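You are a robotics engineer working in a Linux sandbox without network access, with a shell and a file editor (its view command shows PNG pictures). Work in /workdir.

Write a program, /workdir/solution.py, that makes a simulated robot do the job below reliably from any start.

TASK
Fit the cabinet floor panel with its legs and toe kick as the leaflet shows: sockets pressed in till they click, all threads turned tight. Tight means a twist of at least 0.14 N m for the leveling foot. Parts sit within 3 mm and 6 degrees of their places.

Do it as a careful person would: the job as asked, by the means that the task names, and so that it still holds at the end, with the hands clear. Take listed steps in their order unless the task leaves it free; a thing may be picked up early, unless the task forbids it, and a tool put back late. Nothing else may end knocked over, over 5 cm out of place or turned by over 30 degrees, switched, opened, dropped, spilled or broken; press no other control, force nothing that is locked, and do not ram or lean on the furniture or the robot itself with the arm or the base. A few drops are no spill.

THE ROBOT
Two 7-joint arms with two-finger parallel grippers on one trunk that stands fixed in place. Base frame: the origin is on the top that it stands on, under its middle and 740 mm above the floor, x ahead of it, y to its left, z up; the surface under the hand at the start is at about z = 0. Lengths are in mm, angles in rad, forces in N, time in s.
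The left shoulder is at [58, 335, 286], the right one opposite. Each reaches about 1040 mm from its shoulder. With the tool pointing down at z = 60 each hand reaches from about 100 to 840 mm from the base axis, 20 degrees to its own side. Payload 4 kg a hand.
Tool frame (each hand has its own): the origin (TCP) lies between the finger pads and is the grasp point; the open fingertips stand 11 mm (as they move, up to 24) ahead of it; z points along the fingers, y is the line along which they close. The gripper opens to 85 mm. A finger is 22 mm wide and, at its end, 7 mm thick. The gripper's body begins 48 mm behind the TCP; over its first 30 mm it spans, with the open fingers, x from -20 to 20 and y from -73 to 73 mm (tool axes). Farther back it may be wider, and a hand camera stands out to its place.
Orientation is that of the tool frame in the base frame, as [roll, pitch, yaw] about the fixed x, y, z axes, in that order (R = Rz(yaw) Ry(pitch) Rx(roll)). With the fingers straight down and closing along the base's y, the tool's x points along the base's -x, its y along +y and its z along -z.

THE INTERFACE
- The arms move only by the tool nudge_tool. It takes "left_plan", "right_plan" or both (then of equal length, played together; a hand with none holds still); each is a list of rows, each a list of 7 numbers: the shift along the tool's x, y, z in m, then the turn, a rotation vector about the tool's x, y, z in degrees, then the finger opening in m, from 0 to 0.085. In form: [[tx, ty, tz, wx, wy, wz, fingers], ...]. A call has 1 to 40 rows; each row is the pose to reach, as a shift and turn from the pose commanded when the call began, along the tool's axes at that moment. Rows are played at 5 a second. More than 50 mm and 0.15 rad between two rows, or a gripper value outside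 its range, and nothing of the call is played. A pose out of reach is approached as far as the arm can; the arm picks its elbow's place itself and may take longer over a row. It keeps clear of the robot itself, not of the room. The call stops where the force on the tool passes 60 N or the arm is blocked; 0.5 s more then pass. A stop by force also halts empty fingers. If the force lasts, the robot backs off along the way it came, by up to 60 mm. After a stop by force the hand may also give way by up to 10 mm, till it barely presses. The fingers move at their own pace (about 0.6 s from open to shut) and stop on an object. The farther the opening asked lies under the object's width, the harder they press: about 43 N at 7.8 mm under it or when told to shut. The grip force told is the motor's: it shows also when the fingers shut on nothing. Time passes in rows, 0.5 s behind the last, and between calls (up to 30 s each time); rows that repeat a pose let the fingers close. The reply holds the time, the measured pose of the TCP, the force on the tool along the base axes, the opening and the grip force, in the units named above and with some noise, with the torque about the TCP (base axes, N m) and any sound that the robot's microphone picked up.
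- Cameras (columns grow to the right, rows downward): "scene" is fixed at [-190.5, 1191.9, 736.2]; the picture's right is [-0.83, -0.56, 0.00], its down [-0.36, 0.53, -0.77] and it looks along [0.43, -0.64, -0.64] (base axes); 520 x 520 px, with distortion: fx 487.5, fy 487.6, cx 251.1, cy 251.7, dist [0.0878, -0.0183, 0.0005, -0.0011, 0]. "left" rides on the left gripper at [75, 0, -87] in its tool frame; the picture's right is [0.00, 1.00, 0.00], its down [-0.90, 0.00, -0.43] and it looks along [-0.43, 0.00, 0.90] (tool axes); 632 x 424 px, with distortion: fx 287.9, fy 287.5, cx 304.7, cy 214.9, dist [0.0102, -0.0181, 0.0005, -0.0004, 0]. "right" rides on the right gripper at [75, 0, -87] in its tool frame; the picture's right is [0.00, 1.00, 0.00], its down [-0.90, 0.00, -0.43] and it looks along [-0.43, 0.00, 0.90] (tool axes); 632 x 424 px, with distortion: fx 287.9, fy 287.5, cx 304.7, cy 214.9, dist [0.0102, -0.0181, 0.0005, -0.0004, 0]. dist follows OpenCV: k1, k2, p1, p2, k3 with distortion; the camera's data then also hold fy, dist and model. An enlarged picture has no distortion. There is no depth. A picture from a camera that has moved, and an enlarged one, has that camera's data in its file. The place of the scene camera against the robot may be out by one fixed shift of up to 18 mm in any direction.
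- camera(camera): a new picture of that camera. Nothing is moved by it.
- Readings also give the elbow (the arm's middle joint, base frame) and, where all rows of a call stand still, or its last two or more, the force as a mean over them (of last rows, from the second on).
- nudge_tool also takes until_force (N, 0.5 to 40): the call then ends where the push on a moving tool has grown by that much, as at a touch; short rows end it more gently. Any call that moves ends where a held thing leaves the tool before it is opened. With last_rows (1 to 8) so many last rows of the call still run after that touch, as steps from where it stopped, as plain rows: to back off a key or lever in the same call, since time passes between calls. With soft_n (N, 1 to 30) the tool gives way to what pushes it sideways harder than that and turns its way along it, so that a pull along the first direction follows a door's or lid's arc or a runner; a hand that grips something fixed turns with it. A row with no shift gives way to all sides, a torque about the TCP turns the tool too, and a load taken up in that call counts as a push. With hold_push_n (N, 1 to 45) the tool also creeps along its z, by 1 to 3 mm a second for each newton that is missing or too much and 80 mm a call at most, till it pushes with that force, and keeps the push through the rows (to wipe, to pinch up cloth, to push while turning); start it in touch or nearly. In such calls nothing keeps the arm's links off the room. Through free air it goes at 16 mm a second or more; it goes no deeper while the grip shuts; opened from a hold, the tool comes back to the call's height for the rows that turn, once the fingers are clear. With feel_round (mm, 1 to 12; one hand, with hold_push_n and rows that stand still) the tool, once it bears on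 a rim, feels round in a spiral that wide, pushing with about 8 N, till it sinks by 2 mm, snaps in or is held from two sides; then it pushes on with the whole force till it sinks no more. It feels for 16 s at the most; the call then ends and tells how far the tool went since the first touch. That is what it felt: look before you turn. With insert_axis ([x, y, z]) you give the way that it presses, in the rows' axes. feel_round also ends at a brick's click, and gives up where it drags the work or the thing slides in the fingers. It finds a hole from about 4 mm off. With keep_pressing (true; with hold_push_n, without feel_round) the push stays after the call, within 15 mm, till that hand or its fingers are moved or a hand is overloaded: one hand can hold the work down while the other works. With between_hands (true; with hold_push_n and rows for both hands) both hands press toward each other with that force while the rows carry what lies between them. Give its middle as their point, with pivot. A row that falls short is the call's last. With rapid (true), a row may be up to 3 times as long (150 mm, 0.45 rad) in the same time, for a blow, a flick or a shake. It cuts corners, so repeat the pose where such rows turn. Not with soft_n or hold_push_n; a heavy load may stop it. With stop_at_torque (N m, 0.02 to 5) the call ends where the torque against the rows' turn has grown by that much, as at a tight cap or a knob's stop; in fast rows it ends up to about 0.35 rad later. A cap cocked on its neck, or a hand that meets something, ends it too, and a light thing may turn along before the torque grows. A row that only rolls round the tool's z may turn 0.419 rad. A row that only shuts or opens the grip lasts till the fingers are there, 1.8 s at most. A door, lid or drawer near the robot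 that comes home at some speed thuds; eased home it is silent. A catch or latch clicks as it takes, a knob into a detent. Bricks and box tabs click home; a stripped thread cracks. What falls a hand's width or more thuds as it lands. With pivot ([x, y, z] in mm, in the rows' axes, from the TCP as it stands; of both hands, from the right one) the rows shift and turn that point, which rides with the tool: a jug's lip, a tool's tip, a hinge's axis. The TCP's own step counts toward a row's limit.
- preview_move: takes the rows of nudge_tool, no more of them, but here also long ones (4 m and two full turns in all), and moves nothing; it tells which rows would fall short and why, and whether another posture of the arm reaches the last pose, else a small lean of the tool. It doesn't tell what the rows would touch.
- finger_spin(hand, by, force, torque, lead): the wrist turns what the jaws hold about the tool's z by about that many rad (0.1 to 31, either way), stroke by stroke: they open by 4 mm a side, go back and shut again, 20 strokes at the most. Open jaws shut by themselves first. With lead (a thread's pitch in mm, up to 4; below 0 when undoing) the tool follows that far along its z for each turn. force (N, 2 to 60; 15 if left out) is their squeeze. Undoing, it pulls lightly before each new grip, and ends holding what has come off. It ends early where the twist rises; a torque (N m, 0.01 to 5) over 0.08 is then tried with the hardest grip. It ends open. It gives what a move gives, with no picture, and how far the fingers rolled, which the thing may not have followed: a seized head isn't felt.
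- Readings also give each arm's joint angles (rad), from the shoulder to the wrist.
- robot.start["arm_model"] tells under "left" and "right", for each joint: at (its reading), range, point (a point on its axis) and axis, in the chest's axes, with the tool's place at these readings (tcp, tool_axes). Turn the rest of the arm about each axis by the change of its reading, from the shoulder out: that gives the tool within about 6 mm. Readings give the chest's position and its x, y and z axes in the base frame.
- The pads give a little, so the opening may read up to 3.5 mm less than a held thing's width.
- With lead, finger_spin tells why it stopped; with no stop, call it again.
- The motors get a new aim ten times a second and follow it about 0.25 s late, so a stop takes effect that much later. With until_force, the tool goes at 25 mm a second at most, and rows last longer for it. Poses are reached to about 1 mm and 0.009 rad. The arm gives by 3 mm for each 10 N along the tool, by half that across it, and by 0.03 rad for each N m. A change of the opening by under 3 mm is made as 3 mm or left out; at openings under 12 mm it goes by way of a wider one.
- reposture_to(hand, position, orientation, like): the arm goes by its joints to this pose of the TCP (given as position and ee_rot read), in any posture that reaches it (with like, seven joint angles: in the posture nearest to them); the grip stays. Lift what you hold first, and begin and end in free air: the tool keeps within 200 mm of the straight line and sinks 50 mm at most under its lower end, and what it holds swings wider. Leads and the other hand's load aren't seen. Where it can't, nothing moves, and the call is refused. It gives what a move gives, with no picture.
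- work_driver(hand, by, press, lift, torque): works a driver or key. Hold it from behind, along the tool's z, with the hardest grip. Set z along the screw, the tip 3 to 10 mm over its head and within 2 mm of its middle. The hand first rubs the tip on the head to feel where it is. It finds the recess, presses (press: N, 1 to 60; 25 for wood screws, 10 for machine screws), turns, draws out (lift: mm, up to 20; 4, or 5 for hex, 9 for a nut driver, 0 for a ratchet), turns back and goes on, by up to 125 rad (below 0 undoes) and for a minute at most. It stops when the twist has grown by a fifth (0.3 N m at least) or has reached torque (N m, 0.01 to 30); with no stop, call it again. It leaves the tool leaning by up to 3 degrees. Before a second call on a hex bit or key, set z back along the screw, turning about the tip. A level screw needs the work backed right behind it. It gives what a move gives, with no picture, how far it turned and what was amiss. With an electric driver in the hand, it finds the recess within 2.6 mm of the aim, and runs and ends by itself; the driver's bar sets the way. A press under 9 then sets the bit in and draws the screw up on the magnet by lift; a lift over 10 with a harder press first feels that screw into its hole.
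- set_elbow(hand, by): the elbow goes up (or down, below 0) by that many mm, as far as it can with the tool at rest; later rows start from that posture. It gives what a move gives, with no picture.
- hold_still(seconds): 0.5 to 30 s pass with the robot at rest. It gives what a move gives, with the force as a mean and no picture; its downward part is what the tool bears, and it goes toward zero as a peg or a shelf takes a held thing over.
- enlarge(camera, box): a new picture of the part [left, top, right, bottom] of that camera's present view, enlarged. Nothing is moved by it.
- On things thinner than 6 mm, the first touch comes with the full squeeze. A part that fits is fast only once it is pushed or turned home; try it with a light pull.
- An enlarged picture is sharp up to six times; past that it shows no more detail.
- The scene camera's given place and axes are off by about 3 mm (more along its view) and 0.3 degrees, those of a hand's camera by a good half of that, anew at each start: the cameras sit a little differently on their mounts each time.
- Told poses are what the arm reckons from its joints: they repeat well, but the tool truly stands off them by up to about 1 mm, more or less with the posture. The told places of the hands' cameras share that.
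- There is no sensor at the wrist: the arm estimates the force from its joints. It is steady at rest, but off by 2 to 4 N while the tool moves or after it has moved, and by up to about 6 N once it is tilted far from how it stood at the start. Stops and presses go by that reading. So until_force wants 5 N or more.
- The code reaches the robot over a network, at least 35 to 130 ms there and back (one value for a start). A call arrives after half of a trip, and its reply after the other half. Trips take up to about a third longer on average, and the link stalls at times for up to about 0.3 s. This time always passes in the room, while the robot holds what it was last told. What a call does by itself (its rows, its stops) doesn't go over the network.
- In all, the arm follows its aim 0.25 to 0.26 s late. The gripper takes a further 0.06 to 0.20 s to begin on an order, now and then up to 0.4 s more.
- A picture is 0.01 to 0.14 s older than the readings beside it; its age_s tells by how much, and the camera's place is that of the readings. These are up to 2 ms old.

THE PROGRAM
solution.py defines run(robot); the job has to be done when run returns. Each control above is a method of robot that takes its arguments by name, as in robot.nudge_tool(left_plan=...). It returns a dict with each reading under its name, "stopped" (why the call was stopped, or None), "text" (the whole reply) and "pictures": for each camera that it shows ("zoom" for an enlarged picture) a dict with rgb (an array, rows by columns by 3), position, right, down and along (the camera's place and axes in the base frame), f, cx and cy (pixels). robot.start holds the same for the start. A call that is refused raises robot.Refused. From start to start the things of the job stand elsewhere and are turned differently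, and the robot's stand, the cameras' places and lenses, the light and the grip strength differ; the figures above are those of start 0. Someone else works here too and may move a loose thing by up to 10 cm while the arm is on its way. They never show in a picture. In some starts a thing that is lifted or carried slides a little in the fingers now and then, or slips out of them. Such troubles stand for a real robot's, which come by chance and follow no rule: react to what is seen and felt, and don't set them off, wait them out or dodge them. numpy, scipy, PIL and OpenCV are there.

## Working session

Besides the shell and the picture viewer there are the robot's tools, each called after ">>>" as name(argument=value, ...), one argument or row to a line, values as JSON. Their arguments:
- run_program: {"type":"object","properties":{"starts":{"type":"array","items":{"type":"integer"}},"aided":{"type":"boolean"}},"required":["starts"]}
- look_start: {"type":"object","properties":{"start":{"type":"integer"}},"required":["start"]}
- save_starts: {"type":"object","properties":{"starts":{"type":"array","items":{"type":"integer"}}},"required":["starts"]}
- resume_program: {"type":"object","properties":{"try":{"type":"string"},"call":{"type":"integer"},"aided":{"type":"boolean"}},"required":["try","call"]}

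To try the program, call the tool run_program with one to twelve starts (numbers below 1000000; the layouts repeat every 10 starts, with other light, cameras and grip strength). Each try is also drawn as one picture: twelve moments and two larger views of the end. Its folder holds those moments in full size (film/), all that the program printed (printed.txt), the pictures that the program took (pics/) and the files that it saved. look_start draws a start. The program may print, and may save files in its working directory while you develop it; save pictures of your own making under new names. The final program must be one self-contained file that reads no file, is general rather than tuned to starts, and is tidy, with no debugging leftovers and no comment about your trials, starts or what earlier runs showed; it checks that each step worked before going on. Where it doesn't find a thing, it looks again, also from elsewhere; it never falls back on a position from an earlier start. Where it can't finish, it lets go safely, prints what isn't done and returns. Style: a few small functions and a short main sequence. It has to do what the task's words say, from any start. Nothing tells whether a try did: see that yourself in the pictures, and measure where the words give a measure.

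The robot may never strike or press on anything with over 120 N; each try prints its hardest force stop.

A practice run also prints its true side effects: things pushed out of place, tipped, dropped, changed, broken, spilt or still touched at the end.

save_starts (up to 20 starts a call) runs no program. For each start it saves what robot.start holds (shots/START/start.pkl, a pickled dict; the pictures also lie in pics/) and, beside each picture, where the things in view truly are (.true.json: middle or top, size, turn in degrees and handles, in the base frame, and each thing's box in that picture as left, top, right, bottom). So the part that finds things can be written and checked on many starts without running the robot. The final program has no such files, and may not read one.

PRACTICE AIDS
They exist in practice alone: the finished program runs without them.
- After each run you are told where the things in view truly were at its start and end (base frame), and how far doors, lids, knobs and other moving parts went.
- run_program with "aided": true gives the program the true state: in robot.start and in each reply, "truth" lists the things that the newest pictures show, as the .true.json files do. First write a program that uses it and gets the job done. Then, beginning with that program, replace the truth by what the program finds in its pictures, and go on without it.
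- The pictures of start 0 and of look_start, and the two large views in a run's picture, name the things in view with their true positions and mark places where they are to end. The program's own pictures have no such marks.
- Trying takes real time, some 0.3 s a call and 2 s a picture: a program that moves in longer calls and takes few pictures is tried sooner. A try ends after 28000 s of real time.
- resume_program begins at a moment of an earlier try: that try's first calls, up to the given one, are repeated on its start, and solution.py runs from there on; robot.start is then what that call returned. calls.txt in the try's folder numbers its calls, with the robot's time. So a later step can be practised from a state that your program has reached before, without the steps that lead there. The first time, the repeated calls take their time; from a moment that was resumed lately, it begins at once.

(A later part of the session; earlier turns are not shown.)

```bash
cd /workdir; grep -n "screw_down\|tighten" runs/023_start40/moves.txt | cut -c1-200 | sed -n 1,140p
```

```text
185:  388.7 l jump<go_round<travel<tighten<tighten         p[336.9 432.2 229.7] F[1.  0.3 1.4] Tz -0.12 gap 63.6 0.1 q[-0.4  0.1 -0.   2.1 -0.   1.  -1.4] []
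186:  389.9 l move<tighten<tighten<next_step               p[336.2 433.  184. ] F[ 0.3 -0.2  1.1] Tz 0.02 gap 25.7 0.0 q[-0.4  0.1 -0.   2.2  0.   0.8 -1.4] []
187:  391.5 l move<feel_down<tighten<tighten               p[336.7 434.2 169.3] F[0.8 1.7 2.1] Tz 0.06 gap 25.7 0.1 q[-0.4  0.2  0.   2.2 -0.   0.8 -1.4] ['stopped in row 5 (left hand): the force on t
188:  396.5 l screw_down<tighten                           p[336.2 432.8 167.9] F[-2.  -2.8 13.7] Tz 0.02 gap 26.5 2.5 q[-0.7  0.2 -0.4  2.2  0.1  0.8  1.3] []
189:  397.2 l move<ease_off<screw_down                     p[335.8 433.7 170.9] F[1.2 1.4 0.5] Tz 0.0 gap 25.7 0.1 q[-0.7  0.2 -0.4  2.2  0.1  0.8  1.3] []
190:  401.8 l screw_down<tighten                           p[336.  434.2 171.6] F[0.  0.3 0.7] Tz -0.02 gap 25.7 0.0 q[-0.3  0.2  0.   2.2 -0.   0.8 -1.4] []
191:  402.6 l move<screw_down                              p[336.5 432.3 168.1] F[-0.5  1.2 -0.2] Tz -0.06 gap 25.7 0.2 q[-0.3  0.2  0.   2.2 -0.   0.8 -1.4] []
192:  407.6 l screw_down<tighten                           p[336.9 433.1 166.1] F[-0.1 -1.7 14.8] Tz 0.07 gap 26.1 1.2 q[-0.7  0.2 -0.4  2.2  0.1  0.8  1.3] []
193:  408.3 l move<ease_off<screw_down                     p[335.8 432.3 170. ] F[ 0.1 -0.1 -0.7] Tz -0.02 gap 25.7 0.1 q[-0.7  0.2 -0.4  2.2  0.1  0.8  1.3] []
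194:  412.9 l screw_down<tighten                           p[336.1 432.8 170.1] F[0.3 0.6 0.4] Tz -0.01 gap 25.7 0.1 q[-0.3  0.2  0.1  2.2 -0.   0.8 -1.4] []
195:  413.7 l move<screw_down                              p[335.6 433.4 166.7] F[ 0.7 -0.1  1. ] Tz 0.09 gap 25.7 0.1 q[-0.3  0.2  0.1  2.2 -0.   0.8 -1.4] []
196:  418.7 l screw_down<tighten                           p[336.7 432.7 164.5] F[-1.6 -1.1 14. ] Tz 0.17 gap 26.5 2.8 q[-0.7  0.2 -0.4  2.2  0.1  0.8  1.3] []
197:  419.4 l move<ease_off<screw_down                     p[336.3 433.9 168.3] F[0.  0.4 0.6] Tz 0.09 gap 25.7 0.0 q[-0.7  0.2 -0.4  2.2  0.1  0.8  1.3] []
198:  424.1 l screw_down<tighten                           p[336.2 433.2 169. ] F[0.3 0.3 0.5] Tz -0.06 gap 25.7 0.0 q[-0.3  0.2  0.1  2.2 -0.   0.8 -1.4] []
199:  424.9 l move<screw_down                              p[335.3 433.6 164.6] F[-0.3 -0.2  1.4] Tz 0.08 gap 25.7 0.0 q[-0.3  0.2  0.1  2.2 -0.   0.8 -1.4] []
200:  429.9 l screw_down<tighten                           p[336.7 433.4 163. ] F[-1.6 -1.9 14.8] Tz 0.06 gap 26.1 1.5 q[-0.7  0.2 -0.4  2.2  0.1  0.8  1.3] []
201:  430.6 l move<ease_off<screw_down                     p[335.7 433.8 167.2] F[-0.3 -0.4  1.9] Tz -0.01 gap 25.7 0.0 q[-0.7  0.2 -0.4  2.2  0.1  0.8  1.3] []
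202:  435.2 l screw_down<tighten                           p[335.6 434.  166.8] F[ 1.5 -0.5 -0.4] Tz -0.07 gap 25.7 0.2 q[-0.3  0.2  0.1  2.2 -0.   0.8 -1.3] []
203:  436.0 l move<screw_down                              p[336.1 433.1 163.3] F[1.1 0.6 1.5] Tz -0.06 gap 25.7 0.0 q[-0.3  0.2  0.1  2.2 -0.   0.8 -1.4] []
204:  440.9 l screw_down<tighten                           p[336.6 433.  161.3] F[-3.1 -0.4 15.1] Tz 0.13 gap 26.5 2.6 q[-0.7  0.2 -0.4  2.2  0.1  0.8  1.3] []
205:  441.7 l move<ease_off<screw_down                     p[336.5 433.3 165.5] F[ 0.4 -0.1 -0.6] Tz 0.15 gap 25.7 0.0 q[-0.7  0.2 -0.4  2.2  0.1  0.8  1.3] []
206:  446.3 l screw_down<tighten                           p[336.1 433.3 165.7] F[ 1.3 -0.2  1.5] Tz -0.08 gap 25.7 0.0 q[-0.3  0.2  0.1  2.2 -0.   0.8 -1.4] []
207:  447.1 l move<screw_down                              p[336.2 433.5 161.5] F[0.9 1.1 2.7] Tz -0.06 gap 25.7 0.0 q[-0.3  0.2  0.1  2.2 -0.   0.8 -1.4] []
208:  452.0 l screw_down<tighten                           p[336.4 433.2 159.8] F[-1.6 -0.9 14.9] Tz -0.03 gap 26.1 1.7 q[-0.7  0.2 -0.4  2.2  0.1  0.8  1.3] []
209:  452.8 l move<ease_off<screw_down                     p[336.5 433.1 164. ] F[ 1.3  1.1 -0.1] Tz -0.04 gap 25.7 0.1 q[-0.7  0.2 -0.4  2.2  0.1  0.8  1.3] []
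210:  457.5 l screw_down<tighten                           p[336.  433.2 163.6] F[ 1.   1.3 -0.1] Tz -0.01 gap 25.7 0.1 q[-0.2  0.2  0.1  2.2 -0.   0.8 -1.4] []
211:  458.2 l move<screw_down                              p[336.3 433.2 160.5] F[1.6 0.6 0.7] Tz 0.11 gap 25.7 0.1 q[-0.2  0.2  0.1  2.2 -0.   0.8 -1.3] []
212:  463.2 l screw_down<tighten                           p[336.1 432.9 158.3] F[-2.1 -1.1 14.4] Tz 0.04 gap 26.1 1.6 q[-0.7  0.2 -0.4  2.2  0.1  0.8  1.3] []
213:  464.0 l move<ease_off<screw_down                     p[336.3 433.  162.6] F[0.  0.4 0.6] Tz 0.05 gap 25.7 0.1 q[-0.7  0.2 -0.4  2.2  0.1  0.8  1.3] []
214:  468.6 l screw_down<tighten                           p[336.6 433.5 162.6] F[ 1.3  1.  -0.6] Tz -0.08 gap 25.7 0.0 q[-0.2  0.2  0.1  2.2 -0.   0.8 -1.3] []
215:  469.3 l move<screw_down                              p[335.9 432.9 158.5] F[-0.6  1.9  2. ] Tz 0.02 gap 25.7 0.6 q[-0.2  0.2  0.1  2.2 -0.   0.8 -1.4] []
216:  474.3 l screw_down<tighten                           p[335.8 433.6 156.7] F[-1.3 -0.8 12.6] Tz 0.05 gap 26.1 1.2 q[-0.7  0.2 -0.4  2.2  0.1  0.7  1.3] []
217:  475.1 l move<ease_off<screw_down                     p[335.5 433.6 159.8] F[0.6 1.1 0.4] Tz -0.06 gap 25.7 0.1 q[-0.7  0.2 -0.4  2.2  0.1  0.8  1.3] []
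218:  479.6 l screw_down<tighten                           p[335.8 433.5 159.8] F[0.1 0.8 0.1] Tz -0.01 gap 25.7 0.0 q[-0.2  0.2  0.1  2.2 -0.   0.8 -1.3] []
219:  480.4 l move<screw_down                              p[335.9 433.5 157.5] F[0.4 0.5 0.4] Tz 0.02 gap 25.7 0.1 q[-0.2  0.2  0.1  2.2 -0.   0.8 -1.3] []
220:  485.4 l screw_down<tighten                           p[336.2 433.2 155.3] F[-0.9  1.5 15.6] Tz 0.08 gap 26.1 0.9 q[-0.7  0.2 -0.4  2.2  0.1  0.7  1.3] []
221:  486.1 l move<ease_off<screw_down                     p[335.3 433.  159.5] F[0.5 0.7 0.3] Tz 0.14 gap 25.7 0.0 q[-0.7  0.2 -0.4  2.2  0.1  0.8  1.3] []
222:  490.7 l screw_down<tighten                           p[335.7 433.6 159.1] F[ 1.1  1.5 -0.3] Tz 0.09 gap 25.7 0.0 q[-0.2  0.2  0.2  2.2 -0.   0.8 -1.3] []
223:  491.5 l move<screw_down                              p[336.1 433.1 156. ] F[1.2 0.4 1.6] Tz 0.04 gap 25.7 0.0 q[-0.2  0.2  0.2  2.2 -0.   0.7 -1.3] []
224:  496.4 l screw_down<tighten                           p[336.  433.1 155.2] F[-2.5  0.3 15.5] Tz 0.2 gap 26.1 1.2 q[-0.7  0.2 -0.4  2.2  0.1  0.7  1.3] []
225:  497.2 l move<ease_off<screw_down                     p[336.5 433.  159.7] F[ 0.4  0.  -0.3] Tz 0.06 gap 25.7 0.1 q[-0.7  0.2 -0.4  2.2  0.1  0.8  1.3] []
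226:  501.8 l screw_down<tighten                           p[336.3 433.3 159.2] F[-0.5  0.3  0. ] Tz 0.07 gap 25.7 0.0 q[-0.2  0.2  0.2  2.2 -0.   0.7 -1.3] []
227:  502.6 l move<screw_down                              p[335.6 432.8 155.5] F[0.8 0.5 0.8] Tz 0.15 gap 25.7 0.0 q[-0.2  0.2  0.2  2.2 -0.   0.7 -1.3] []
228:  507.5 l screw_down<tighten                           p[336.7 433.6 154.4] F[-7.3 -2.3 44.2] Tz 0.14 gap 25.0 6.1 q[-0.7  0.2 -0.4  2.2  0.2  0.7  1.2] []
229:  508.5 l move<ease_off<screw_down                     p[336.  433.1 157.4] F[0.5 1.7 0.3] Tz 0.04 gap 25.7 0.1 q[-0.7  0.2 -0.4  2.2  0.1  0.7  1.2] ['stopped in row 1 (left hand): the held thing
230:  513.1 l screw_down<tighten                           p[336.3 433.3 157.3] F[0.8 0.7 0.4] Tz 0.11 gap 25.7 0.1 q[-0.3  0.2  0.1  2.2 -0.   0.7 -1.4] []
231:  513.9 l move<screw_down                              p[336.  432.6 155.2] F[0.4 1.  1.9] Tz 0.11 gap 25.7 0.0 q[-0.3  0.2  0.1  2.2 -0.   0.7 -1.4] []
232:  519.0 l screw_down<tighten                           p[336.5 433.7 155. ] F[-6.6 -2.7 45.9] Tz 0.17 gap 25.7 11.2 q[-0.8  0.2 -0.5  2.2  0.2  0.7  1.2] []
233:  520.0 l move<ease_off<screw_down                     p[335.4 433.1 158.9] F[0.  0.3 0. ] Tz -0.09 gap 22.6 0.0 q[-0.8  0.2 -0.5  2.2  0.2  0.8  1.2] ['stopped in row 1 (left hand): the held thin
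234:  520.9 l move<tighten<tighten<next_step               p[335.3 432.7 219.3] F[ 0.2 -0.7 -0.7] Tz -0.09 gap 26.1 0.1 q[-0.8  0.1 -0.5  2.1  0.1  1.   1.3] []
248:  549.5 l jump<go_round<travel<tighten<tighten         p[330.9 642.5 229.4] F[0.8 1.3 1.4] Tz 0.17 gap 63.6 0.0 q[-0.8  0.3  0.   1.7 -0.   1.1 -1.4] []
249:  550.8 l move<tighten<tighten<next_step               p[329.6 643.4 183.8] F[ 0.4 -0.2  0.7] Tz 0.04 gap 25.7 0.0 q[-0.8  0.4  0.1  1.8 -0.   1.  -1.4] []
250:  552.5 l move<feel_down<tighten<tighten               p[329.8 644.5 169.1] F[0.9 1.3 1.3] Tz 0.0 gap 25.7 0.2 q[-0.8  0.4  0.1  1.8 -0.   0.9 -1.3] ['stopped in row 6 (left hand): the force on th
251:  557.5 l screw_down<tighten                           p[330.2 642.8 167.7] F[-2.  -4.6 13.3] Tz 0.06 gap 26.5 2.7 q[-1.3  0.5 -0.6  1.8  0.3  1.   1.1] []
252:  558.2 l move<ease_off<screw_down                     p[329.5 644.  169.9] F[ 1.3  0.  -0.3] Tz -0.07 gap 25.7 0.0 q[-1.3  0.5 -0.6  1.8  0.3  1.   1.1] []
253:  562.8 l screw_down<tighten                           p[329.8 643.8 170.6] F[1.1 0.2 0.7] Tz 0.15 gap 25.7 0.1 q[-0.8  0.4  0.1  1.8 -0.1  0.9 -1.3] []
254:  563.6 l move<screw_down                              p[329.9 643.8 167.6] F[0.7 0.2 0. ] Tz 0.2 gap 25.7 0.0 q[-0.8  0.4  0.1  1.8 -0.1  0.9 -1.3] []
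255:  568.6 l screw_down<tighten                           p[330.6 643.2 165.9] F[-1.7 -3.4 16.2] Tz 0.01 gap 26.5 3.1 q[-1.2  0.5 -0.5  1.8  0.3  0.9  1.1] []
256:  569.3 l move<ease_off<screw_down                     p[329.3 643.9 169.2] F[-0.1  1.7  1.8] Tz -0.09 gap 25.7 0.0 q[-1.2  0.5 -0.5  1.8  0.3  0.9  1.1] []
257:  573.9 l screw_down<tighten                           p[329.4 643.5 169.5] F[0.8 0.3 0.7] Tz 0.18 gap 25.7 0.1 q[-0.7  0.4  0.2  1.8 -0.1  0.9 -1.3] []
258:  574.7 l move<screw_down                              p[329.6 643.7 165.9] F[0.5 0.6 3.3] Tz 0.12 gap 25.7 0.0 q[-0.7  0.4  0.2  1.8 -0.1  0.9 -1.3] []
259:  579.7 l screw_down<tighten                           p[330.6 643.8 164.5] F[ 0.3 -3.1 14.1] Tz 0.15 gap 26.5 4.1 q[-1.2  0.5 -0.5  1.8  0.3  0.9  1.1] []
260:  580.5 l move<ease_off<screw_down                     p[328.9 644.  167.5] F[-0.6 -0.5  1.6] Tz 0.09 gap 25.7 0.1 q[-1.2  0.5 -0.5  1.8  0.3  0.9  1.2] []
261:  585.1 l screw_down<tighten                           p[329.  644.  167.3] F[ 0.4 -0.1  0.6] Tz -0.11 gap 25.7 0.1 q[-0.7  0.4  0.2  1.8 -0.1  0.9 -1.3] []
262:  585.9 l move<screw_down                              p[330.3 643.6 164.4] F[0.1 0.3 0.4] Tz -0.05 gap 25.7 0.0 q[-0.7  0.4  0.2  1.8 -0.1  0.9 -1.3] []
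263:  590.8 l screw_down<tighten                           p[330.1 643.2 162.8] F[-2.6 -2.  16.7] Tz 0.12 gap 26.5 2.9 q[-1.2  0.5 -0.4  1.8  0.2  0.9  1.2] []
264:  591.6 l move<ease_off<screw_down                     p[330.2 643.1 166.1] F[1.4 0.  0.9] Tz 0.08 gap 25.7 0.1 q[-1.2  0.5 -0.4  1.8  0.2  0.9  1.2] []
265:  596.2 l screw_down<tighten                           p[330.  643.9 167. ] F[0.4 0.4 0.6] Tz 0.08 gap 25.7 0.1 q[-0.7  0.4  0.3  1.8 -0.1  0.9 -1.3] []
266:  597.0 l move<screw_down                              p[329.2 643.2 162.8] F[ 0.7 -0.6  1.9] Tz 0.09 gap 25.7 0.3 q[-0.7  0.4  0.3  1.9 -0.1  0.9 -1.3] []
267:  601.9 l screw_down<tighten                           p[330.7 643.8 161.3] F[-0.1 -2.2 15.3] Tz -0.01 gap 26.5 2.5 q[-1.1  0.5 -0.4  1.8  0.2  0.9  1.2] []
268:  602.7 l move<ease_off<screw_down                     p[329.7 643.  163.3] F[ 0.1 -0.8  0.2] Tz -0.11 gap 25.7 0.0 q[-1.2  0.5 -0.4  1.8  0.2  0.9  1.2] []
269:  607.4 l screw_down<tighten                           p[329.4 643.6 164.1] F[1.  0.6 1.4] Tz 0.05 gap 25.7 0.0 q[-0.6  0.4  0.3  1.8 -0.2  0.9 -1.2] []
270:  608.3 l move<screw_down                              p[329.5 643.7 161.3] F[-0.7 -0.2 -0.1] Tz 0.19 gap 25.7 0.1 q[-0.6  0.4  0.3  1.9 -0.2  0.9 -1.2] []
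271:  613.2 l screw_down<tighten                           p[330.7 643.3 159.6] F[-0.1 -2.5 12.7] Tz 0.1 gap 26.5 2.6 q[-1.1  0.5 -0.4  1.8  0.2  0.9  1.2] []
272:  614.0 l move<ease_off<screw_down                     p[330.  643.5 161.7] F[0.6 0.4 0.4] Tz 0.03 gap 25.7 0.1 q[-1.1  0.5 -0.4  1.8  0.2  0.9  1.2] []
273:  618.6 l screw_down<tighten                           p[329.8 643.7 162. ] F[0.  0.2 0.8] Tz 0.0 gap 25.7 0.0 q[-0.6  0.4  0.3  1.8 -0.2  0.9 -1.2] []
274:  619.4 l move<screw_down                              p[329.6 643.7 160.1] F[ 1.1 -1.5  1.2] Tz 0.04 gap 25.7 0.0 q[-0.6  0.4  0.3  1.9 -0.2  0.9 -1.2] []
275:  624.3 l screw_down<tighten                           p[329.9 642.7 158.3] F[-1.7 -3.8 14.8] Tz 0.14 gap 26.5 3.1 q[-1.1  0.5 -0.4  1.8  0.2  0.9  1.2] []
276:  625.1 l move<ease_off<screw_down                     p[329.2 643.1 161.3] F[2.2 0.5 0.9] Tz -0.04 gap 25.7 0.1 q[-1.1  0.4 -0.4  1.8  0.2  0.9  1.2] []
277:  629.7 l screw_down<tighten                           p[329.5 643.5 160.8] F[ 1.1  0.3 -0.6] Tz 0.0 gap 25.7 0.0 q[-0.6  0.4  0.3  1.9 -0.2  0.9 -1.2] []
278:  630.5 l move<screw_down                              p[329.5 643.4 158.5] F[-0.4  0.3  0.7] Tz 0.08 gap 25.7 0.2 q[-0.6  0.4  0.3  1.8 -0.2  0.9 -1.2] []
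279:  635.4 l screw_down<tighten                           p[330.9 643.8 156.5] F[ 1.3 -2.3 14.1] Tz 0.08 gap 26.1 1.1 q[-1.1  0.5 -0.3  1.8  0.2  0.9  1.2] []
280:  636.2 l move<ease_off<screw_down                     p[330.  643.3 158.6] F[0.3 0.3 1.8] Tz 0.04 gap 25.7 0.0 q[-1.1  0.5 -0.3  1.8  0.2  0.9  1.2] []
281:  640.8 l screw_down<tighten                           p[329.3 643.2 159.2] F[ 0.2  1.  -0.6] Tz -0.08 gap 25.7 0.0 q[-0.6  0.4  0.4  1.9 -0.2  0.9 -1.2] []
282:  642.0 l move<screw_down                              p[329.4 644.4 156.8] F[ 0.3 -0.6  1.5] Tz 0.06 gap 25.7 0.2 q[-0.6  0.4  0.4  1.9 -0.2  0.9 -1.2] []
283:  646.9 l screw_down<tighten                           p[330.8 643.2 155.1] F[-0.1 -4.8 14.3] Tz 0.12 gap 26.5 3.5 q[-1.1  0.5 -0.3  1.8  0.2  0.9  1.2] []
284:  647.7 l move<ease_off<screw_down                     p[329.1 644.  157.7] F[0.4 0.1 1.7] Tz -0.04 gap 25.7 0.1 q[-1.1  0.5 -0.3  1.8  0.2  0.9  1.2] []
285:  652.4 l screw_down<tighten                           p[329.1 644.5 158.4] F[-0.1 -0.6 -0.8] Tz 0.0 gap 25.7 0.1 q[-0.6  0.4  0.4  1.9 -0.2  0.9 -1.2] []
286:  653.1 l move<screw_down                              p[330.1 643.9 155.1] F[0.  1.3 3.3] Tz 0.14 gap 25.7 0.1 q[-0.6  0.4  0.4  1.9 -0.2  0.9 -1.2] []
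287:  658.1 l screw_down<tighten                           p[332.2 642.1 155.1] F[ 1.6 -4.3 14.3] Tz 0.06 gap 26.5 2.6 q[-1.1  0.5 -0.3  1.8  0.2  0.9  1.2] []
288:  658.9 l move<ease_off<screw_down                     p[330.1 643.  157. ] F[1.2 1.1 0.8] Tz -0.04 gap 25.7 0.0 q[-1.1  0.5 -0.3  1.8  0.2  0.9  1.2] []
289:  663.4 l screw_down<tighten                           p[329.9 643.4 157.5] F[-0.6  0.4  1.1] Tz 0.05 gap 25.7 0.1 q[-0.6  0.4  0.4  1.9 -0.2  0.9 -1.2] []
290:  664.2 l move<screw_down                              p[329.8 643.3 155. ] F[0.3 0.6 0.6] Tz 0.05 gap 25.7 0.1 q[-0.6  0.4  0.4  1.9 -0.2  0.9 -1.2] []
291:  669.2 l screw_down<tighten                           p[330.  643.4 154.7] F[-8.4 -8.6 46.9] Tz 0.17 gap 25.7 9.9 q[-1.1  0.5 -0.4  1.8  0.2  0.9  1.2] []
292:  670.2 l move<ease_off<screw_down                     p[329.7 642.9 154.9] F[-0.5 -1.1  2.7] Tz 0.04 gap 26.5 0.5 q[-1.1  0.5 -0.4  1.8  0.2  0.9  1.2] ['stopped in row 1 (left hand): the held th
293:  671.1 l move<tighten<tighten<next_step               p[329.7 642.7 215. ] F[1.9 0.  0.1] Tz 0.19 gap 26.5 0.0 q[-1.1  0.4 -0.4  1.7  0.2  1.1  1.2] []
312:  725.3 l jump<go_round<travel<tighten<tighten         p[189.7 638.4 229.5] F[ 0.7 -0.4  0.3] Tz 0.14 gap 62.8 0.1 q[-1.1  0.2  0.1  2.  -0.   1.  -1.4] []
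313:  726.6 l move<tighten<tighten<next_step               p[186.8 639.6 183.6] F[ 1.1 -0.3  0.5] Tz 0.1 gap 26.1 0.0 q[-1.1  0.2  0.1  2.  -0.   0.9 -1.4] []
314:  728.2 l move<feel_down<tighten<tighten               p[186.9 640.2 169.1] F[ 0.7 -0.2  1.6] Tz 0.09 gap 26.1 0.5 q[-1.1  0.3  0.1  2.1 -0.   0.8 -1.4] ['stopped in row 5 (left hand): the force o
315:  733.3 l screw_down<tighten                           p[188.8 639.3 167.6] F[ 2.8 -4.  14.6] Tz 0.06 gap 26.5 1.4 q[-1.6  0.3 -0.5  2.1  0.2  0.8  1.2] []
316:  734.1 l move<ease_off<screw_down                     p[187.7 639.9 171. ] F[ 1.   0.5 -0.3] Tz -0.03 gap 26.1 0.1 q[-1.6  0.3 -0.5  2.1  0.2  0.8  1.2] []
317:  738.7 l screw_down<tighten                           p[187.3 639.6 171.2] F[ 0.7 -0.2  1.7] Tz 0.12 gap 26.1 0.0 q[-1.1  0.2  0.1  2.1 -0.   0.8 -1.3] []
318:  739.5 l move<screw_down                              p[187.1 639.8 167.4] F[-0.1  0.3  1.5] Tz 0.12 gap 26.1 0.1 q[-1.1  0.3  0.1  2.1 -0.   0.8 -1.3] []
319:  744.4 l screw_down<tighten                           p[188.4 639.5 165.9] F[ 1.5 -3.4 14.5] Tz 0.0 gap 26.9 3.0 q[-1.5  0.3 -0.4  2.1  0.1  0.8  1.2] []
320:  745.2 l move<ease_off<screw_down                     p[186.9 639.8 169. ] F[-0.2  1.1  0.7] Tz -0.1 gap 26.1 0.1 q[-1.5  0.3 -0.4  2.1  0.1  0.8  1.2] []
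321:  749.8 l screw_down<tighten                           p[187.2 639.7 169.5] F[0.7 0.5 0.9] Tz -0.13 gap 26.1 0.0 q[-1.   0.2  0.2  2.1 -0.1  0.8 -1.3] []
322:  750.5 l move<screw_down                              p[187.2 639.7 166.1] F[1.  1.2 0.5] Tz -0.21 gap 26.1 0.0 q[-1.   0.3  0.2  2.1 -0.1  0.8 -1.3] []
323:  755.5 l screw_down<tighten                           p[188.1 639.5 164.6] F[ 1.6 -2.7 13.9] Tz 0.07 gap 26.1 1.3 q[-1.5  0.3 -0.4  2.1  0.1  0.8  1.3] []
324:  756.5 l move<ease_off<screw_down                     p[187.3 639.4 168. ] F[ 0.5 -0.1  0.5] Tz -0.05 gap 26.1 0.0 q[-1.5  0.3 -0.4  2.1  0.1  0.8  1.3] []
325:  761.1 l screw_down<tighten                           p[187.4 639.5 167.6] F[-1.4  0.   0.9] Tz 0.01 gap 26.1 0.0 q[-1.   0.3  0.2  2.1 -0.1  0.8 -1.3] []
326:  761.9 l move<screw_down                              p[187.5 639.7 164.3] F[0.7 0.8 2.3] Tz 0.08 gap 26.1 0.0 q[-1.   0.3  0.2  2.1 -0.1  0.8 -1.3] []
327:  766.8 l screw_down<tighten                           p[188.4 639.5 162.8] F[ 1.8 -1.4 14.4] Tz 0.1 gap 26.1 1.3 q[-1.4  0.3 -0.3  2.1  0.1  0.8  1.3] []
328:  767.6 l move<ease_off<screw_down                     p[187.9 639.7 166.3] F[0.6 0.7 0.4] Tz 0.1 gap 26.1 0.1 q[-1.4  0.3 -0.3  2.1  0.1  0.8  1.3] []
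329:  772.2 l screw_down<tighten                           p[187.2 639.1 166.1] F[1.5 1.6 1.4] Tz -0.02 gap 26.1 0.1 q[-1.   0.3  0.3  2.1 -0.1  0.8 -1.3] []
330:  773.0 l move<screw_down                              p[187.5 641.2 163.6] F[0.5 0.7 1.4] Tz 0.08 gap 26.1 0.1 q[-1.   0.3  0.3  2.1 -0.1  0.8 -1.3] []
331:  777.9 l screw_down<tighten                           p[188.6 639.8 161.4] F[ 1.5 -4.  15.6] Tz 0.07 gap 26.9 2.9 q[-1.4  0.3 -0.3  2.1  0.1  0.8  1.3] []
332:  778.9 l move<ease_off<screw_down                     p[187.7 640.5 165.4] F[ 1.6 -2.3  1.8] Tz -0.01 gap 26.1 0.1 q[-1.4  0.3 -0.3  2.1  0.1  0.8  1.3] []
333:  783.5 l screw_down<tighten                           p[187.9 640.8 166. ] F[ 0.5 -0.6 -0.1] Tz 0.02 gap 26.1 0.0 q[-0.9  0.3  0.3  2.1 -0.1  0.8 -1.3] []
334:  784.2 l move<screw_down                              p[187.5 639.8 161.6] F[0.1 0.9 2.2] Tz 0.04 gap 26.1 0.0 q[-0.9  0.3  0.3  2.1 -0.1  0.8 -1.3] []
335:  789.2 l screw_down<tighten                           p[187.9 639.5 159.8] F[ 0.8 -3.8 14.6] Tz 0.2 gap 26.5 2.2 q[-1.4  0.3 -0.3  2.1  0.1  0.8  1.3] []
336:  790.0 l move<ease_off<screw_down                     p[187.1 638.6 163.5] F[1.1 0.8 0.8] Tz 0.09 gap 26.1 0.0 q[-1.4  0.3 -0.3  2.1  0.1  0.8  1.3] []
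337:  794.5 l screw_down<tighten                           p[186.9 639.5 163.1] F[1.  0.7 1.9] Tz 0.1 gap 26.1 0.1 q[-0.9  0.3  0.3  2.1 -0.1  0.8 -1.3] []
338:  795.3 l move<screw_down                              p[187.9 640.1 159.9] F[ 0.9 -0.6  0.7] Tz 0.1 gap 26.1 0.0 q[-0.9  0.3  0.3  2.1 -0.1  0.8 -1.3] []
339:  800.3 l screw_down<tighten                           p[187.7 639.4 158.2] F[ 0.1 -2.7 16.3] Tz 0.11 gap 26.5 1.4 q[-1.4  0.3 -0.2  2.1  0.1  0.8  1.3] []
340:  801.1 l move<ease_off<screw_down                     p[187.7 639.5 162.2] F[-0.2  0.5 -0.1] Tz 0.08 gap 26.1 0.0 q[-1.4  0.3 -0.3  2.1  0.1  0.8  1.3] []
341:  805.8 l screw_down<tighten                           p[188.1 639.5 162.7] F[0.8 0.  0.7] Tz 0.22 gap 26.1 0.1 q[-0.9  0.3  0.3  2.1 -0.1  0.8 -1.3] []
342:  806.5 l move<screw_down                              p[187.  640.1 158.5] F[1.  0.1 0.3] Tz 0.16 gap 26.1 0.1 q[-0.9  0.3  0.3  2.1 -0.1  0.8 -1.2] []
343:  811.5 l screw_down<tighten                           p[188.4 638.7 156.8] F[ 0.6 -4.5 15.5] Tz 0.07 gap 26.9 3.1 q[-1.4  0.3 -0.2  2.1  0.1  0.8  1.3] []
344:  812.3 l move<ease_off<screw_down                     p[187.3 639.7 160.8] F[ 0.4 -0.8  0.4] Tz 0.03 gap 26.1 0.1 q[-1.4  0.3 -0.2  2.1  0.1  0.8  1.3] []
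345:  816.9 l screw_down<tighten                           p[186.8 639.9 160.9] F[1.2 1.  0.4] Tz -0.01 gap 26.1 0.1 q[-0.9  0.3  0.4  2.1 -0.1  0.8 -1.2] []
346:  817.6 l move<screw_down                              p[187.7 639.  157.2] F[ 0.8 -0.1  0.7] Tz 0.03 gap 26.1 0.1 q[-0.9  0.3  0.4  2.1 -0.1  0.8 -1.2] []
347:  822.6 l screw_down<tighten                           p[187.5 639.  155.2] F[-0.6 -5.  12.4] Tz 0.18 gap 26.9 3.2 q[-1.4  0.3 -0.2  2.1  0.1  0.8  1.3] []
348:  823.4 l move<ease_off<screw_down                     p[187.7 639.6 158.5] F[0.1 0.7 1.9] Tz 0.01 gap 26.1 0.0 q[-1.4  0.3 -0.2  2.1  0.1  0.8  1.3] []
349:  827.9 l screw_down<tighten                           p[187.4 639.9 159. ] F[1.3 0.  1.5] Tz -0.04 gap 26.1 0.1 q[-0.9  0.3  0.4  2.1 -0.1  0.8 -1.2] []
350:  828.7 l move<screw_down                              p[187.9 639.4 155.2] F[1.3 0.7 2. ] Tz 0.1 gap 26.1 0.0 q[-0.9  0.3  0.4  2.1 -0.1  0.8 -1.2] []
351:  833.7 l screw_down<tighten                           p[187.9 639.2 155. ] F[-0.3 -3.2 16. ] Tz 0.05 gap 26.5 2.1 q[-1.4  0.3 -0.2  2.1  0.1  0.8  1.3] []
352:  834.4 l move<ease_off<screw_down                     p[187.5 639.4 158.3] F[ 0.3 -0.1  0.6] Tz -0.05 gap 26.1 0.0 q[-1.4  0.3 -0.2  2.1  0.1  0.8  1.3] []
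353:  839.0 l screw_down<tighten                           p[187.9 639.  158.5] F[-0.2  0.6  1.3] Tz 0.09 gap 26.1 0.1 q[-0.9  0.3  0.4  2.1 -0.1  0.8 -1.2] []
354:  839.8 l move<screw_down                              p[187.1 639.8 155.4] F[-0.3  1.2  1.6] Tz 0.08 gap 26.1 0.1 q[-0.9  0.3  0.4  2.1 -0.1  0.8 -1.2] []
355:  844.8 l screw_down<tighten                           p[188.4 639.1 154.8] F[ -0.5 -10.   45.4] Tz 0.26 gap 25.7 10.0 q[-1.4  0.3 -0.3  2.1  0.1  0.8  1.3] []
```

```bash
cd /workdir; tail -26 runs/023_start40/moves.txt | cut -c1-260; grep -n "F\[.* 4[0-9]\.[0-9]\]" runs/023_start43/moves.txt | grep screw_down | cut -c1-200; cat runs/023_start43/log.txt | grep -E "thread|strokes|screw"; ls runs/023_start40 | grep -v pkl; ls notes* /workdir
```

```text
  983.9 l screw_down<tighten                           p[209.  425.5 156. ] F[ 2.3 -2.2 16.3] Tz 0.18 gap 26.5 3.2 q[-0.4  0.   0.   2.4  0.1  0.8  0.7] []
  984.7 l move<ease_off<screw_down                     p[207.1 425.7 161.2] F[0.1 0.6 0.2] Tz 0.06 gap 26.1 0.0 q[-0.4  0.   0.   2.4  0.1  0.8  0.7] []
  988.0 l screw_down<tighten                           p[193.3 445.  160.6] F[ 0.6 -0.5 -0.9] Tz -0.02 gap 26.1 0.0 q[-0.6 -0.   0.3  2.4 -0.1  0.8 -0.6] []
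  988.8 l move<screw_down                              p[194.3 443.7 156.3] F[0.  1.4 0.8] Tz 0.09 gap 26.1 0.8 q[-0.6  0.   0.3  2.4 -0.1  0.8 -0.6] []
  992.5 l screw_down<tighten                           p[210.5 425.5 155.4] F[ 2.1  0.1 15.1] Tz 0.09 gap 26.5 1.3 q[-0.4  0.   0.   2.4  0.1  0.8  0.7] []
  993.2 l move<ease_off<screw_down                     p[208.  424.7 159.9] F[ 1.2  0.5 -1.4] Tz -0.12 gap 26.1 0.1 q[-0.4  0.   0.   2.4  0.1  0.8  0.6] []
  996.6 l screw_down<tighten                           p[194.5 443.1 160.1] F[-1.4  1.2  0.9] Tz 0.01 gap 26.1 0.1 q[-0.6 -0.   0.3  2.4 -0.1  0.8 -0.6] []
  997.4 l move<screw_down                              p[193.7 445.  155.8] F[0.6 0.7 0.7] Tz 0.09 gap 26.1 0.2 q[-0.6  0.   0.3  2.4 -0.1  0.8 -0.6] []
 1001.0 l screw_down<tighten                           p[211.3 425.4 155.1] F[ 5.  -2.2 14.5] Tz 0.04 gap 26.9 1.5 q[-0.4  0.   0.   2.4  0.1  0.8  0.6] []
 1001.7 l move<ease_off<screw_down                     p[207.1 425.5 159.4] F[-0.2 -0.2  0.6] Tz -0.19 gap 26.1 0.0 q[-0.4  0.   0.   2.4  0.1  0.8  0.6] []
 1005.1 l screw_down<tighten                           p[193.9 445.2 159. ] F[ 0.5  0.6 -0.9] Tz -0.03 gap 26.1 0.1 q[-0.6  0.   0.3  2.4 -0.1  0.8 -0.6] []
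 1005.9 l move<screw_down                              p[194.5 443.8 156.1] F[0.8 1.7 0.7] Tz -0.04 gap 26.1 0.1 q[-0.6  0.   0.3  2.5 -0.1  0.8 -0.6] []
 1009.5 l screw_down<tighten                           p[211.8 431.  153.9] F[-4.1 11.9 41.4] Tz 0.04 gap 24.6 5.9 q[-0.4  0.  -0.   2.5  0.2  0.8  0.6] []
 1010.8 l move<ease_off<screw_down                     p[208.  425.3 159.2] F[ 0.2  0.5 -1. ] Tz 0.02 gap 26.5 0.0 q[-0.4  0.  -0.   2.4  0.1  0.8  0.6] []
 1014.2 l screw_down<tighten                           p[194.2 444.2 158.2] F[0.7 0.  0. ] Tz -0.06 gap 26.5 0.0 q[-0.6  0.   0.3  2.4 -0.1  0.8 -0.6] []
 1015.0 l move<screw_down                              p[194.6 444.9 155.2] F[1.3 0.1 2.9] Tz -0.05 gap 26.5 0.2 q[-0.6  0.   0.3  2.5 -0.1  0.8 -0.6] []
 1018.5 l screw_down<tighten                           p[214.6 430.5 152.9] F[ 0.2  7.8 44.1] Tz 0.25 gap 25.7 7.5 q[-0.4  0.  -0.   2.5  0.2  0.7  0.6] []
 1019.9 l move<ease_off<screw_down                     p[207.7 426.2 157.4] F[-0.4 -0.6 -0.5] Tz 0.08 gap 26.1 0.1 q[-0.4  0.  -0.   2.4  0.1  0.8  0.7] []
 1023.2 l screw_down<tighten                           p[194.8 445.2 157.5] F[0.3 0.1 0.7] Tz -0.11 gap 26.1 0.0 q[-0.6  0.   0.3  2.4 -0.1  0.8 -0.6] []
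 1024.0 l move<screw_down                              p[194.8 445.  155.2] F[-0.1  0.2  4.7] Tz -0.04 gap 26.1 0.6 q[-0.6  0.   0.3  2.4 -0.1  0.8 -0.6] []
 1028.2 l screw_down<tighten                           p[213.3 429.4 152.6] F[-0.3  4.5 48.1] Tz 0.02 gap 30.4 12.9 q[-0.4  0.  -0.   2.5  0.2  0.7  0.6] []
 1029.0 l move<ease_off<screw_down                     p[208.2 426.1 158.4] F[1.  0.1 0.3] Tz 0.11 gap 24.2 0.1 q[-0.5  0.  -0.   2.4  0.1  0.8  0.6] ['stopped in row 1 (left hand): the held thing left the tool; the commanded pose is now the measured one']
 1029.9 l move<tighten<tighten<next_step               p[208.3 426.3 218.9] F[-0.1 -0.7  0.6] Tz -0.05 gap 26.9 0.1 q[-0.4 -0.1 -0.   2.3  0.1  1.1  0.7] []
 1031.0 l move<let_go<free_hands<withdraw              p[208.2 426.3 218.5] F[-0.1 -0.3  1.1] Tz -0.02 gap 41.0 0.1 q[-0.4 -0.1 -0.   2.3  0.1  1.1  0.7] []
 1032.0 l move<let_go<free_hands<withdraw              p[208.2 425.7 278.8] F[0.2 0.8 0.2] Tz 0.09 gap 41.0 0.0 q[-0.4 -0.2 -0.   2.1  0.1  1.3  0.7] []
 1035.2 l jump<go_round<park<withdraw<run              p[129.6 740.1 379.3] F[1.1 0.3 1.5] Tz 0.14 gap 41.0 0.1 q[-1.4  0.2 -0.   1.3  0.   1.6  0. ] []
228:  523.1 l screw_down<tighten                           p[300.2  81.  155.6] F[-3.2  7.9 46.3] Tz 0.1 gap 24.0 8.6 q[ 0.2  0.4 -0.8  2.   0.4  0.9  0.9] []
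347:  824.4 r screw_down<tighten                           p[ 302.6 -128.   154.3] F[-6.5 -2.5 48.5] Tz 0.22 gap 27.3 9.7 q[ 1.1  0.2  0.4  2.2 -0.2  0.8 -1.2] []
408:  982.8 l screw_down<tighten                           p[444.6  80.6 155.5] F[-4.9  5.2 45.6] Tz -0.08 gap 25.5 5.6 q[ 0.2  0.6 -0.6  1.7  0.4  1.   1. ] []
[403] plan_strokes left yaw -146 lean 0 cost 1.9 160
[524] screw_down top 132.3
[525] thread (8.0, [113.0, 145.0], 0, 0) -> (8.0, [99.0, 131.0], 0, 0)
[553] plan_strokes right yaw -72 lean 0 cost 1.9 160
[677] screw_down top 131.9
[678] thread (181.0, [113.0, 145.0], 0, 0) -> (181.0, [99.0, 131.0], 0, 0)
[699] plan_strokes right yaw -60 lean 0 cost 1.9 160
[825] screw_down top 131.0
[826] thread (172.0, [113.0, 145.0], 0, 0) -> (172.0, [99.0, 131.0], 0, 0)
[860] plan_strokes left yaw -133 lean 0 cost 1.9 160
[984] screw_down top 132.2
[985] thread (348.0, [113.0, 145.0], 0, 0) -> (348.0, [99.0, 131.0], 0, 0)
calls.txt
film
film.png
log.txt
moves.txt
pics
printed.txt
solution.py
/workdir:
dev
dev_old1
m.png
m2.png
pics
runs
shots
solution.py
start0ls: cannot access 'notes*': No such file or directory
```

```bash
cd /workdir; for d in runs/0[01]*; do echo "$d $(wc -l < $d/calls.txt) calls; $(grep -c finger_spin $d/calls.txt) spins; $(head -c 150 $d/printed.txt | tr '\n' ' ')"; done | cut -c1-230
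```

```text
runs/002_start0 16 calls; 0 spins; [{'name': 'cabinet floor panel', 'centre': [256.0, 536.0, 10.0], 'size': [300.0, 240.0, 19.0], 'yaw': -88.0, 'tilt': 0, 'foot_top_z': [0.0, 19.0]}, {'
runs/003_start0 11 calls; 0 spins; 
runs/004_start3 46 calls; 0 spins; sock_side [505.60236522 312.         106.05211956] sock_top [418.58649887 312.         124.17364991] clip_top [504.9401081  210.         169.76139658]
runs/005_start3 22 calls; 0 spins; down 7.7 [387.7, 306.0, 46.8] F [0.0, -0.7, -0.5] T [0.13, 0.09, 0.09] gap 60.5 0.1 J7 3.065 [] grip 8.9 [387.5, 305.7, 47.6] F [-0.3, -1.1, 1.1] T [0
runs/006_start3 37 calls; 0 spins; jump [-0.96  0.07  0.    1.81 -0.    1.26 -2.18] [-0.9   0.07  0.07  1.81 -0.01  1.26 -2.17] [-0.1  0.  -0.1] [0.09 0.17 0.03] jump [ 0.05  0.11  0.  
runs/007_start3 83 calls; 0 spins; jump [-0.96  0.07  0.    1.81  0.    1.26  1.66] [-1.03  0.07 -0.08  1.81  0.01  1.26  1.65] [ 0.4 -0.3 -0.1] [0.21 0.06 0.11] jump [ 0.05  0.11  0.  
runs/008_start3 97 calls; 3 spins; spin 178.9 [299.8, -127.7, 99.5] F [-0.6, -2.1, 0.9] T [0.5, -0.07, -0.03] gap 47.1 0.0 q [ 1.19  0.41  0.64  2.26 -0.45  0.59 -1.79] ['fingers rolled
runs/009_start3 111 calls; 4 spins; jump [-0.06  0.12  0.    1.93 -0.    1.09 -1.51] [ 0.01  0.12  0.07  1.93 -0.01  1.1  -1.5 ] [ 0.1 -0.1  0. ] [ 0.09  0.   -0.07] down 148.1 [389.4, -
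runs/010_start3 131 calls; 0 spins; back 169.8 [300.7, -127.3, 148.8] F [1.1, -3.0, 0.2] T [0.4, 0.09, -0.07] gap 62.9 0.1 q [-0.24  0.91 -1.61  2.13  0.98  1.26 -0.25] [] grip 171.7 [29
runs/011_start3 191 calls; 0 spins; jump [ 0.7   0.12  0.    2.03 -0.    0.98 -0.  ] [ 0.64  0.13 -0.06  2.03  0.01  0.99 -0.01] [-0.2 -0.2 -0.1] [-0.09  0.11 -0.24] turn 182.2 [300.7, -
runs/012_start3 445 calls; 0 spins; 2 60 [2.0, 1.372, -0.388, 1.95, -0.083, 138.353] [0.0, 1.585, 1.032, 1.279, 0.081, 0.968] 20 12 [20.0, -0.883, -2.875, 20.067, -0.079, 137.883] [0.0, 
runs/013_start3 195 calls; 0 spins; Traceback (most recent call last):   File "<frozen runpy>", line 203, in _run_module_as_main   File "<frozen runpy>", line 88, in _run_code   File "/o
runs/014_start3 205 calls; 0 spins;  337.7 [420.1, -180.0, 298.2] F [-0.3, 0.4, -2.3] T [-0.3, -0.05, -0.16] gap 49.9 41.8 q [ 0.6   0.22  0.26  1.65 -0.05  1.29 -0.94] [] jump [ 0.88  0
runs/015_start3 241 calls; 0 spins;  337.7 [420.1, -180.0, 298.2] F [-0.3, 0.4, -2.3] T [-0.3, -0.05, -0.16] gap 49.9 41.8 q [ 0.6   0.22  0.26  1.65 -0.05  1.29 -0.94] [] jump [ 0.88  0
runs/016_start3 394 calls; 0 spins; undo 353.1 [420.4, -179.1, 298.6] F [3.6, 0.3, 1.1] T [0.06, 0.17, 0.12] gap 49.9 42.1 q [ 0.47  0.21  0.1   1.64 -0.02  1.29  0.08] []      foot [258
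runs/017_start3 97 calls; 0 spins;  142.6 [300.1, -129.5, 235.7] F [-0.8, -1.2, 0.5] T [0.22, -0.1, -0.12] gap 55.2 0.1 q [ 0.69  0.1  -0.01  2.    0.    1.04 -2.27] ['taken']  142.6 [3
runs/018_start3 122 calls; 0 spins; == off [0, 0] 0 over 170.8 [259.5, -24.1, 169.7] F [0.9, -0.9, -2.1] T [0.2, 0.13, 0.07] gap 12.1 42.1 q [ 1.29  0.32  0.39  1.99 -0.15  0.86  0.76] [
runs/019_start3 151 calls; 0 spins;  165.1 [300.4, -128.1, 149.2] F [0.9, 0.7, -0.4] T [-0.04, 0.01, 0.03] gap 49.3 32.8 q [ 0.71  0.25  0.01  2.16 -0.    0.73 -2.26] ['2.51 times; it ha
```

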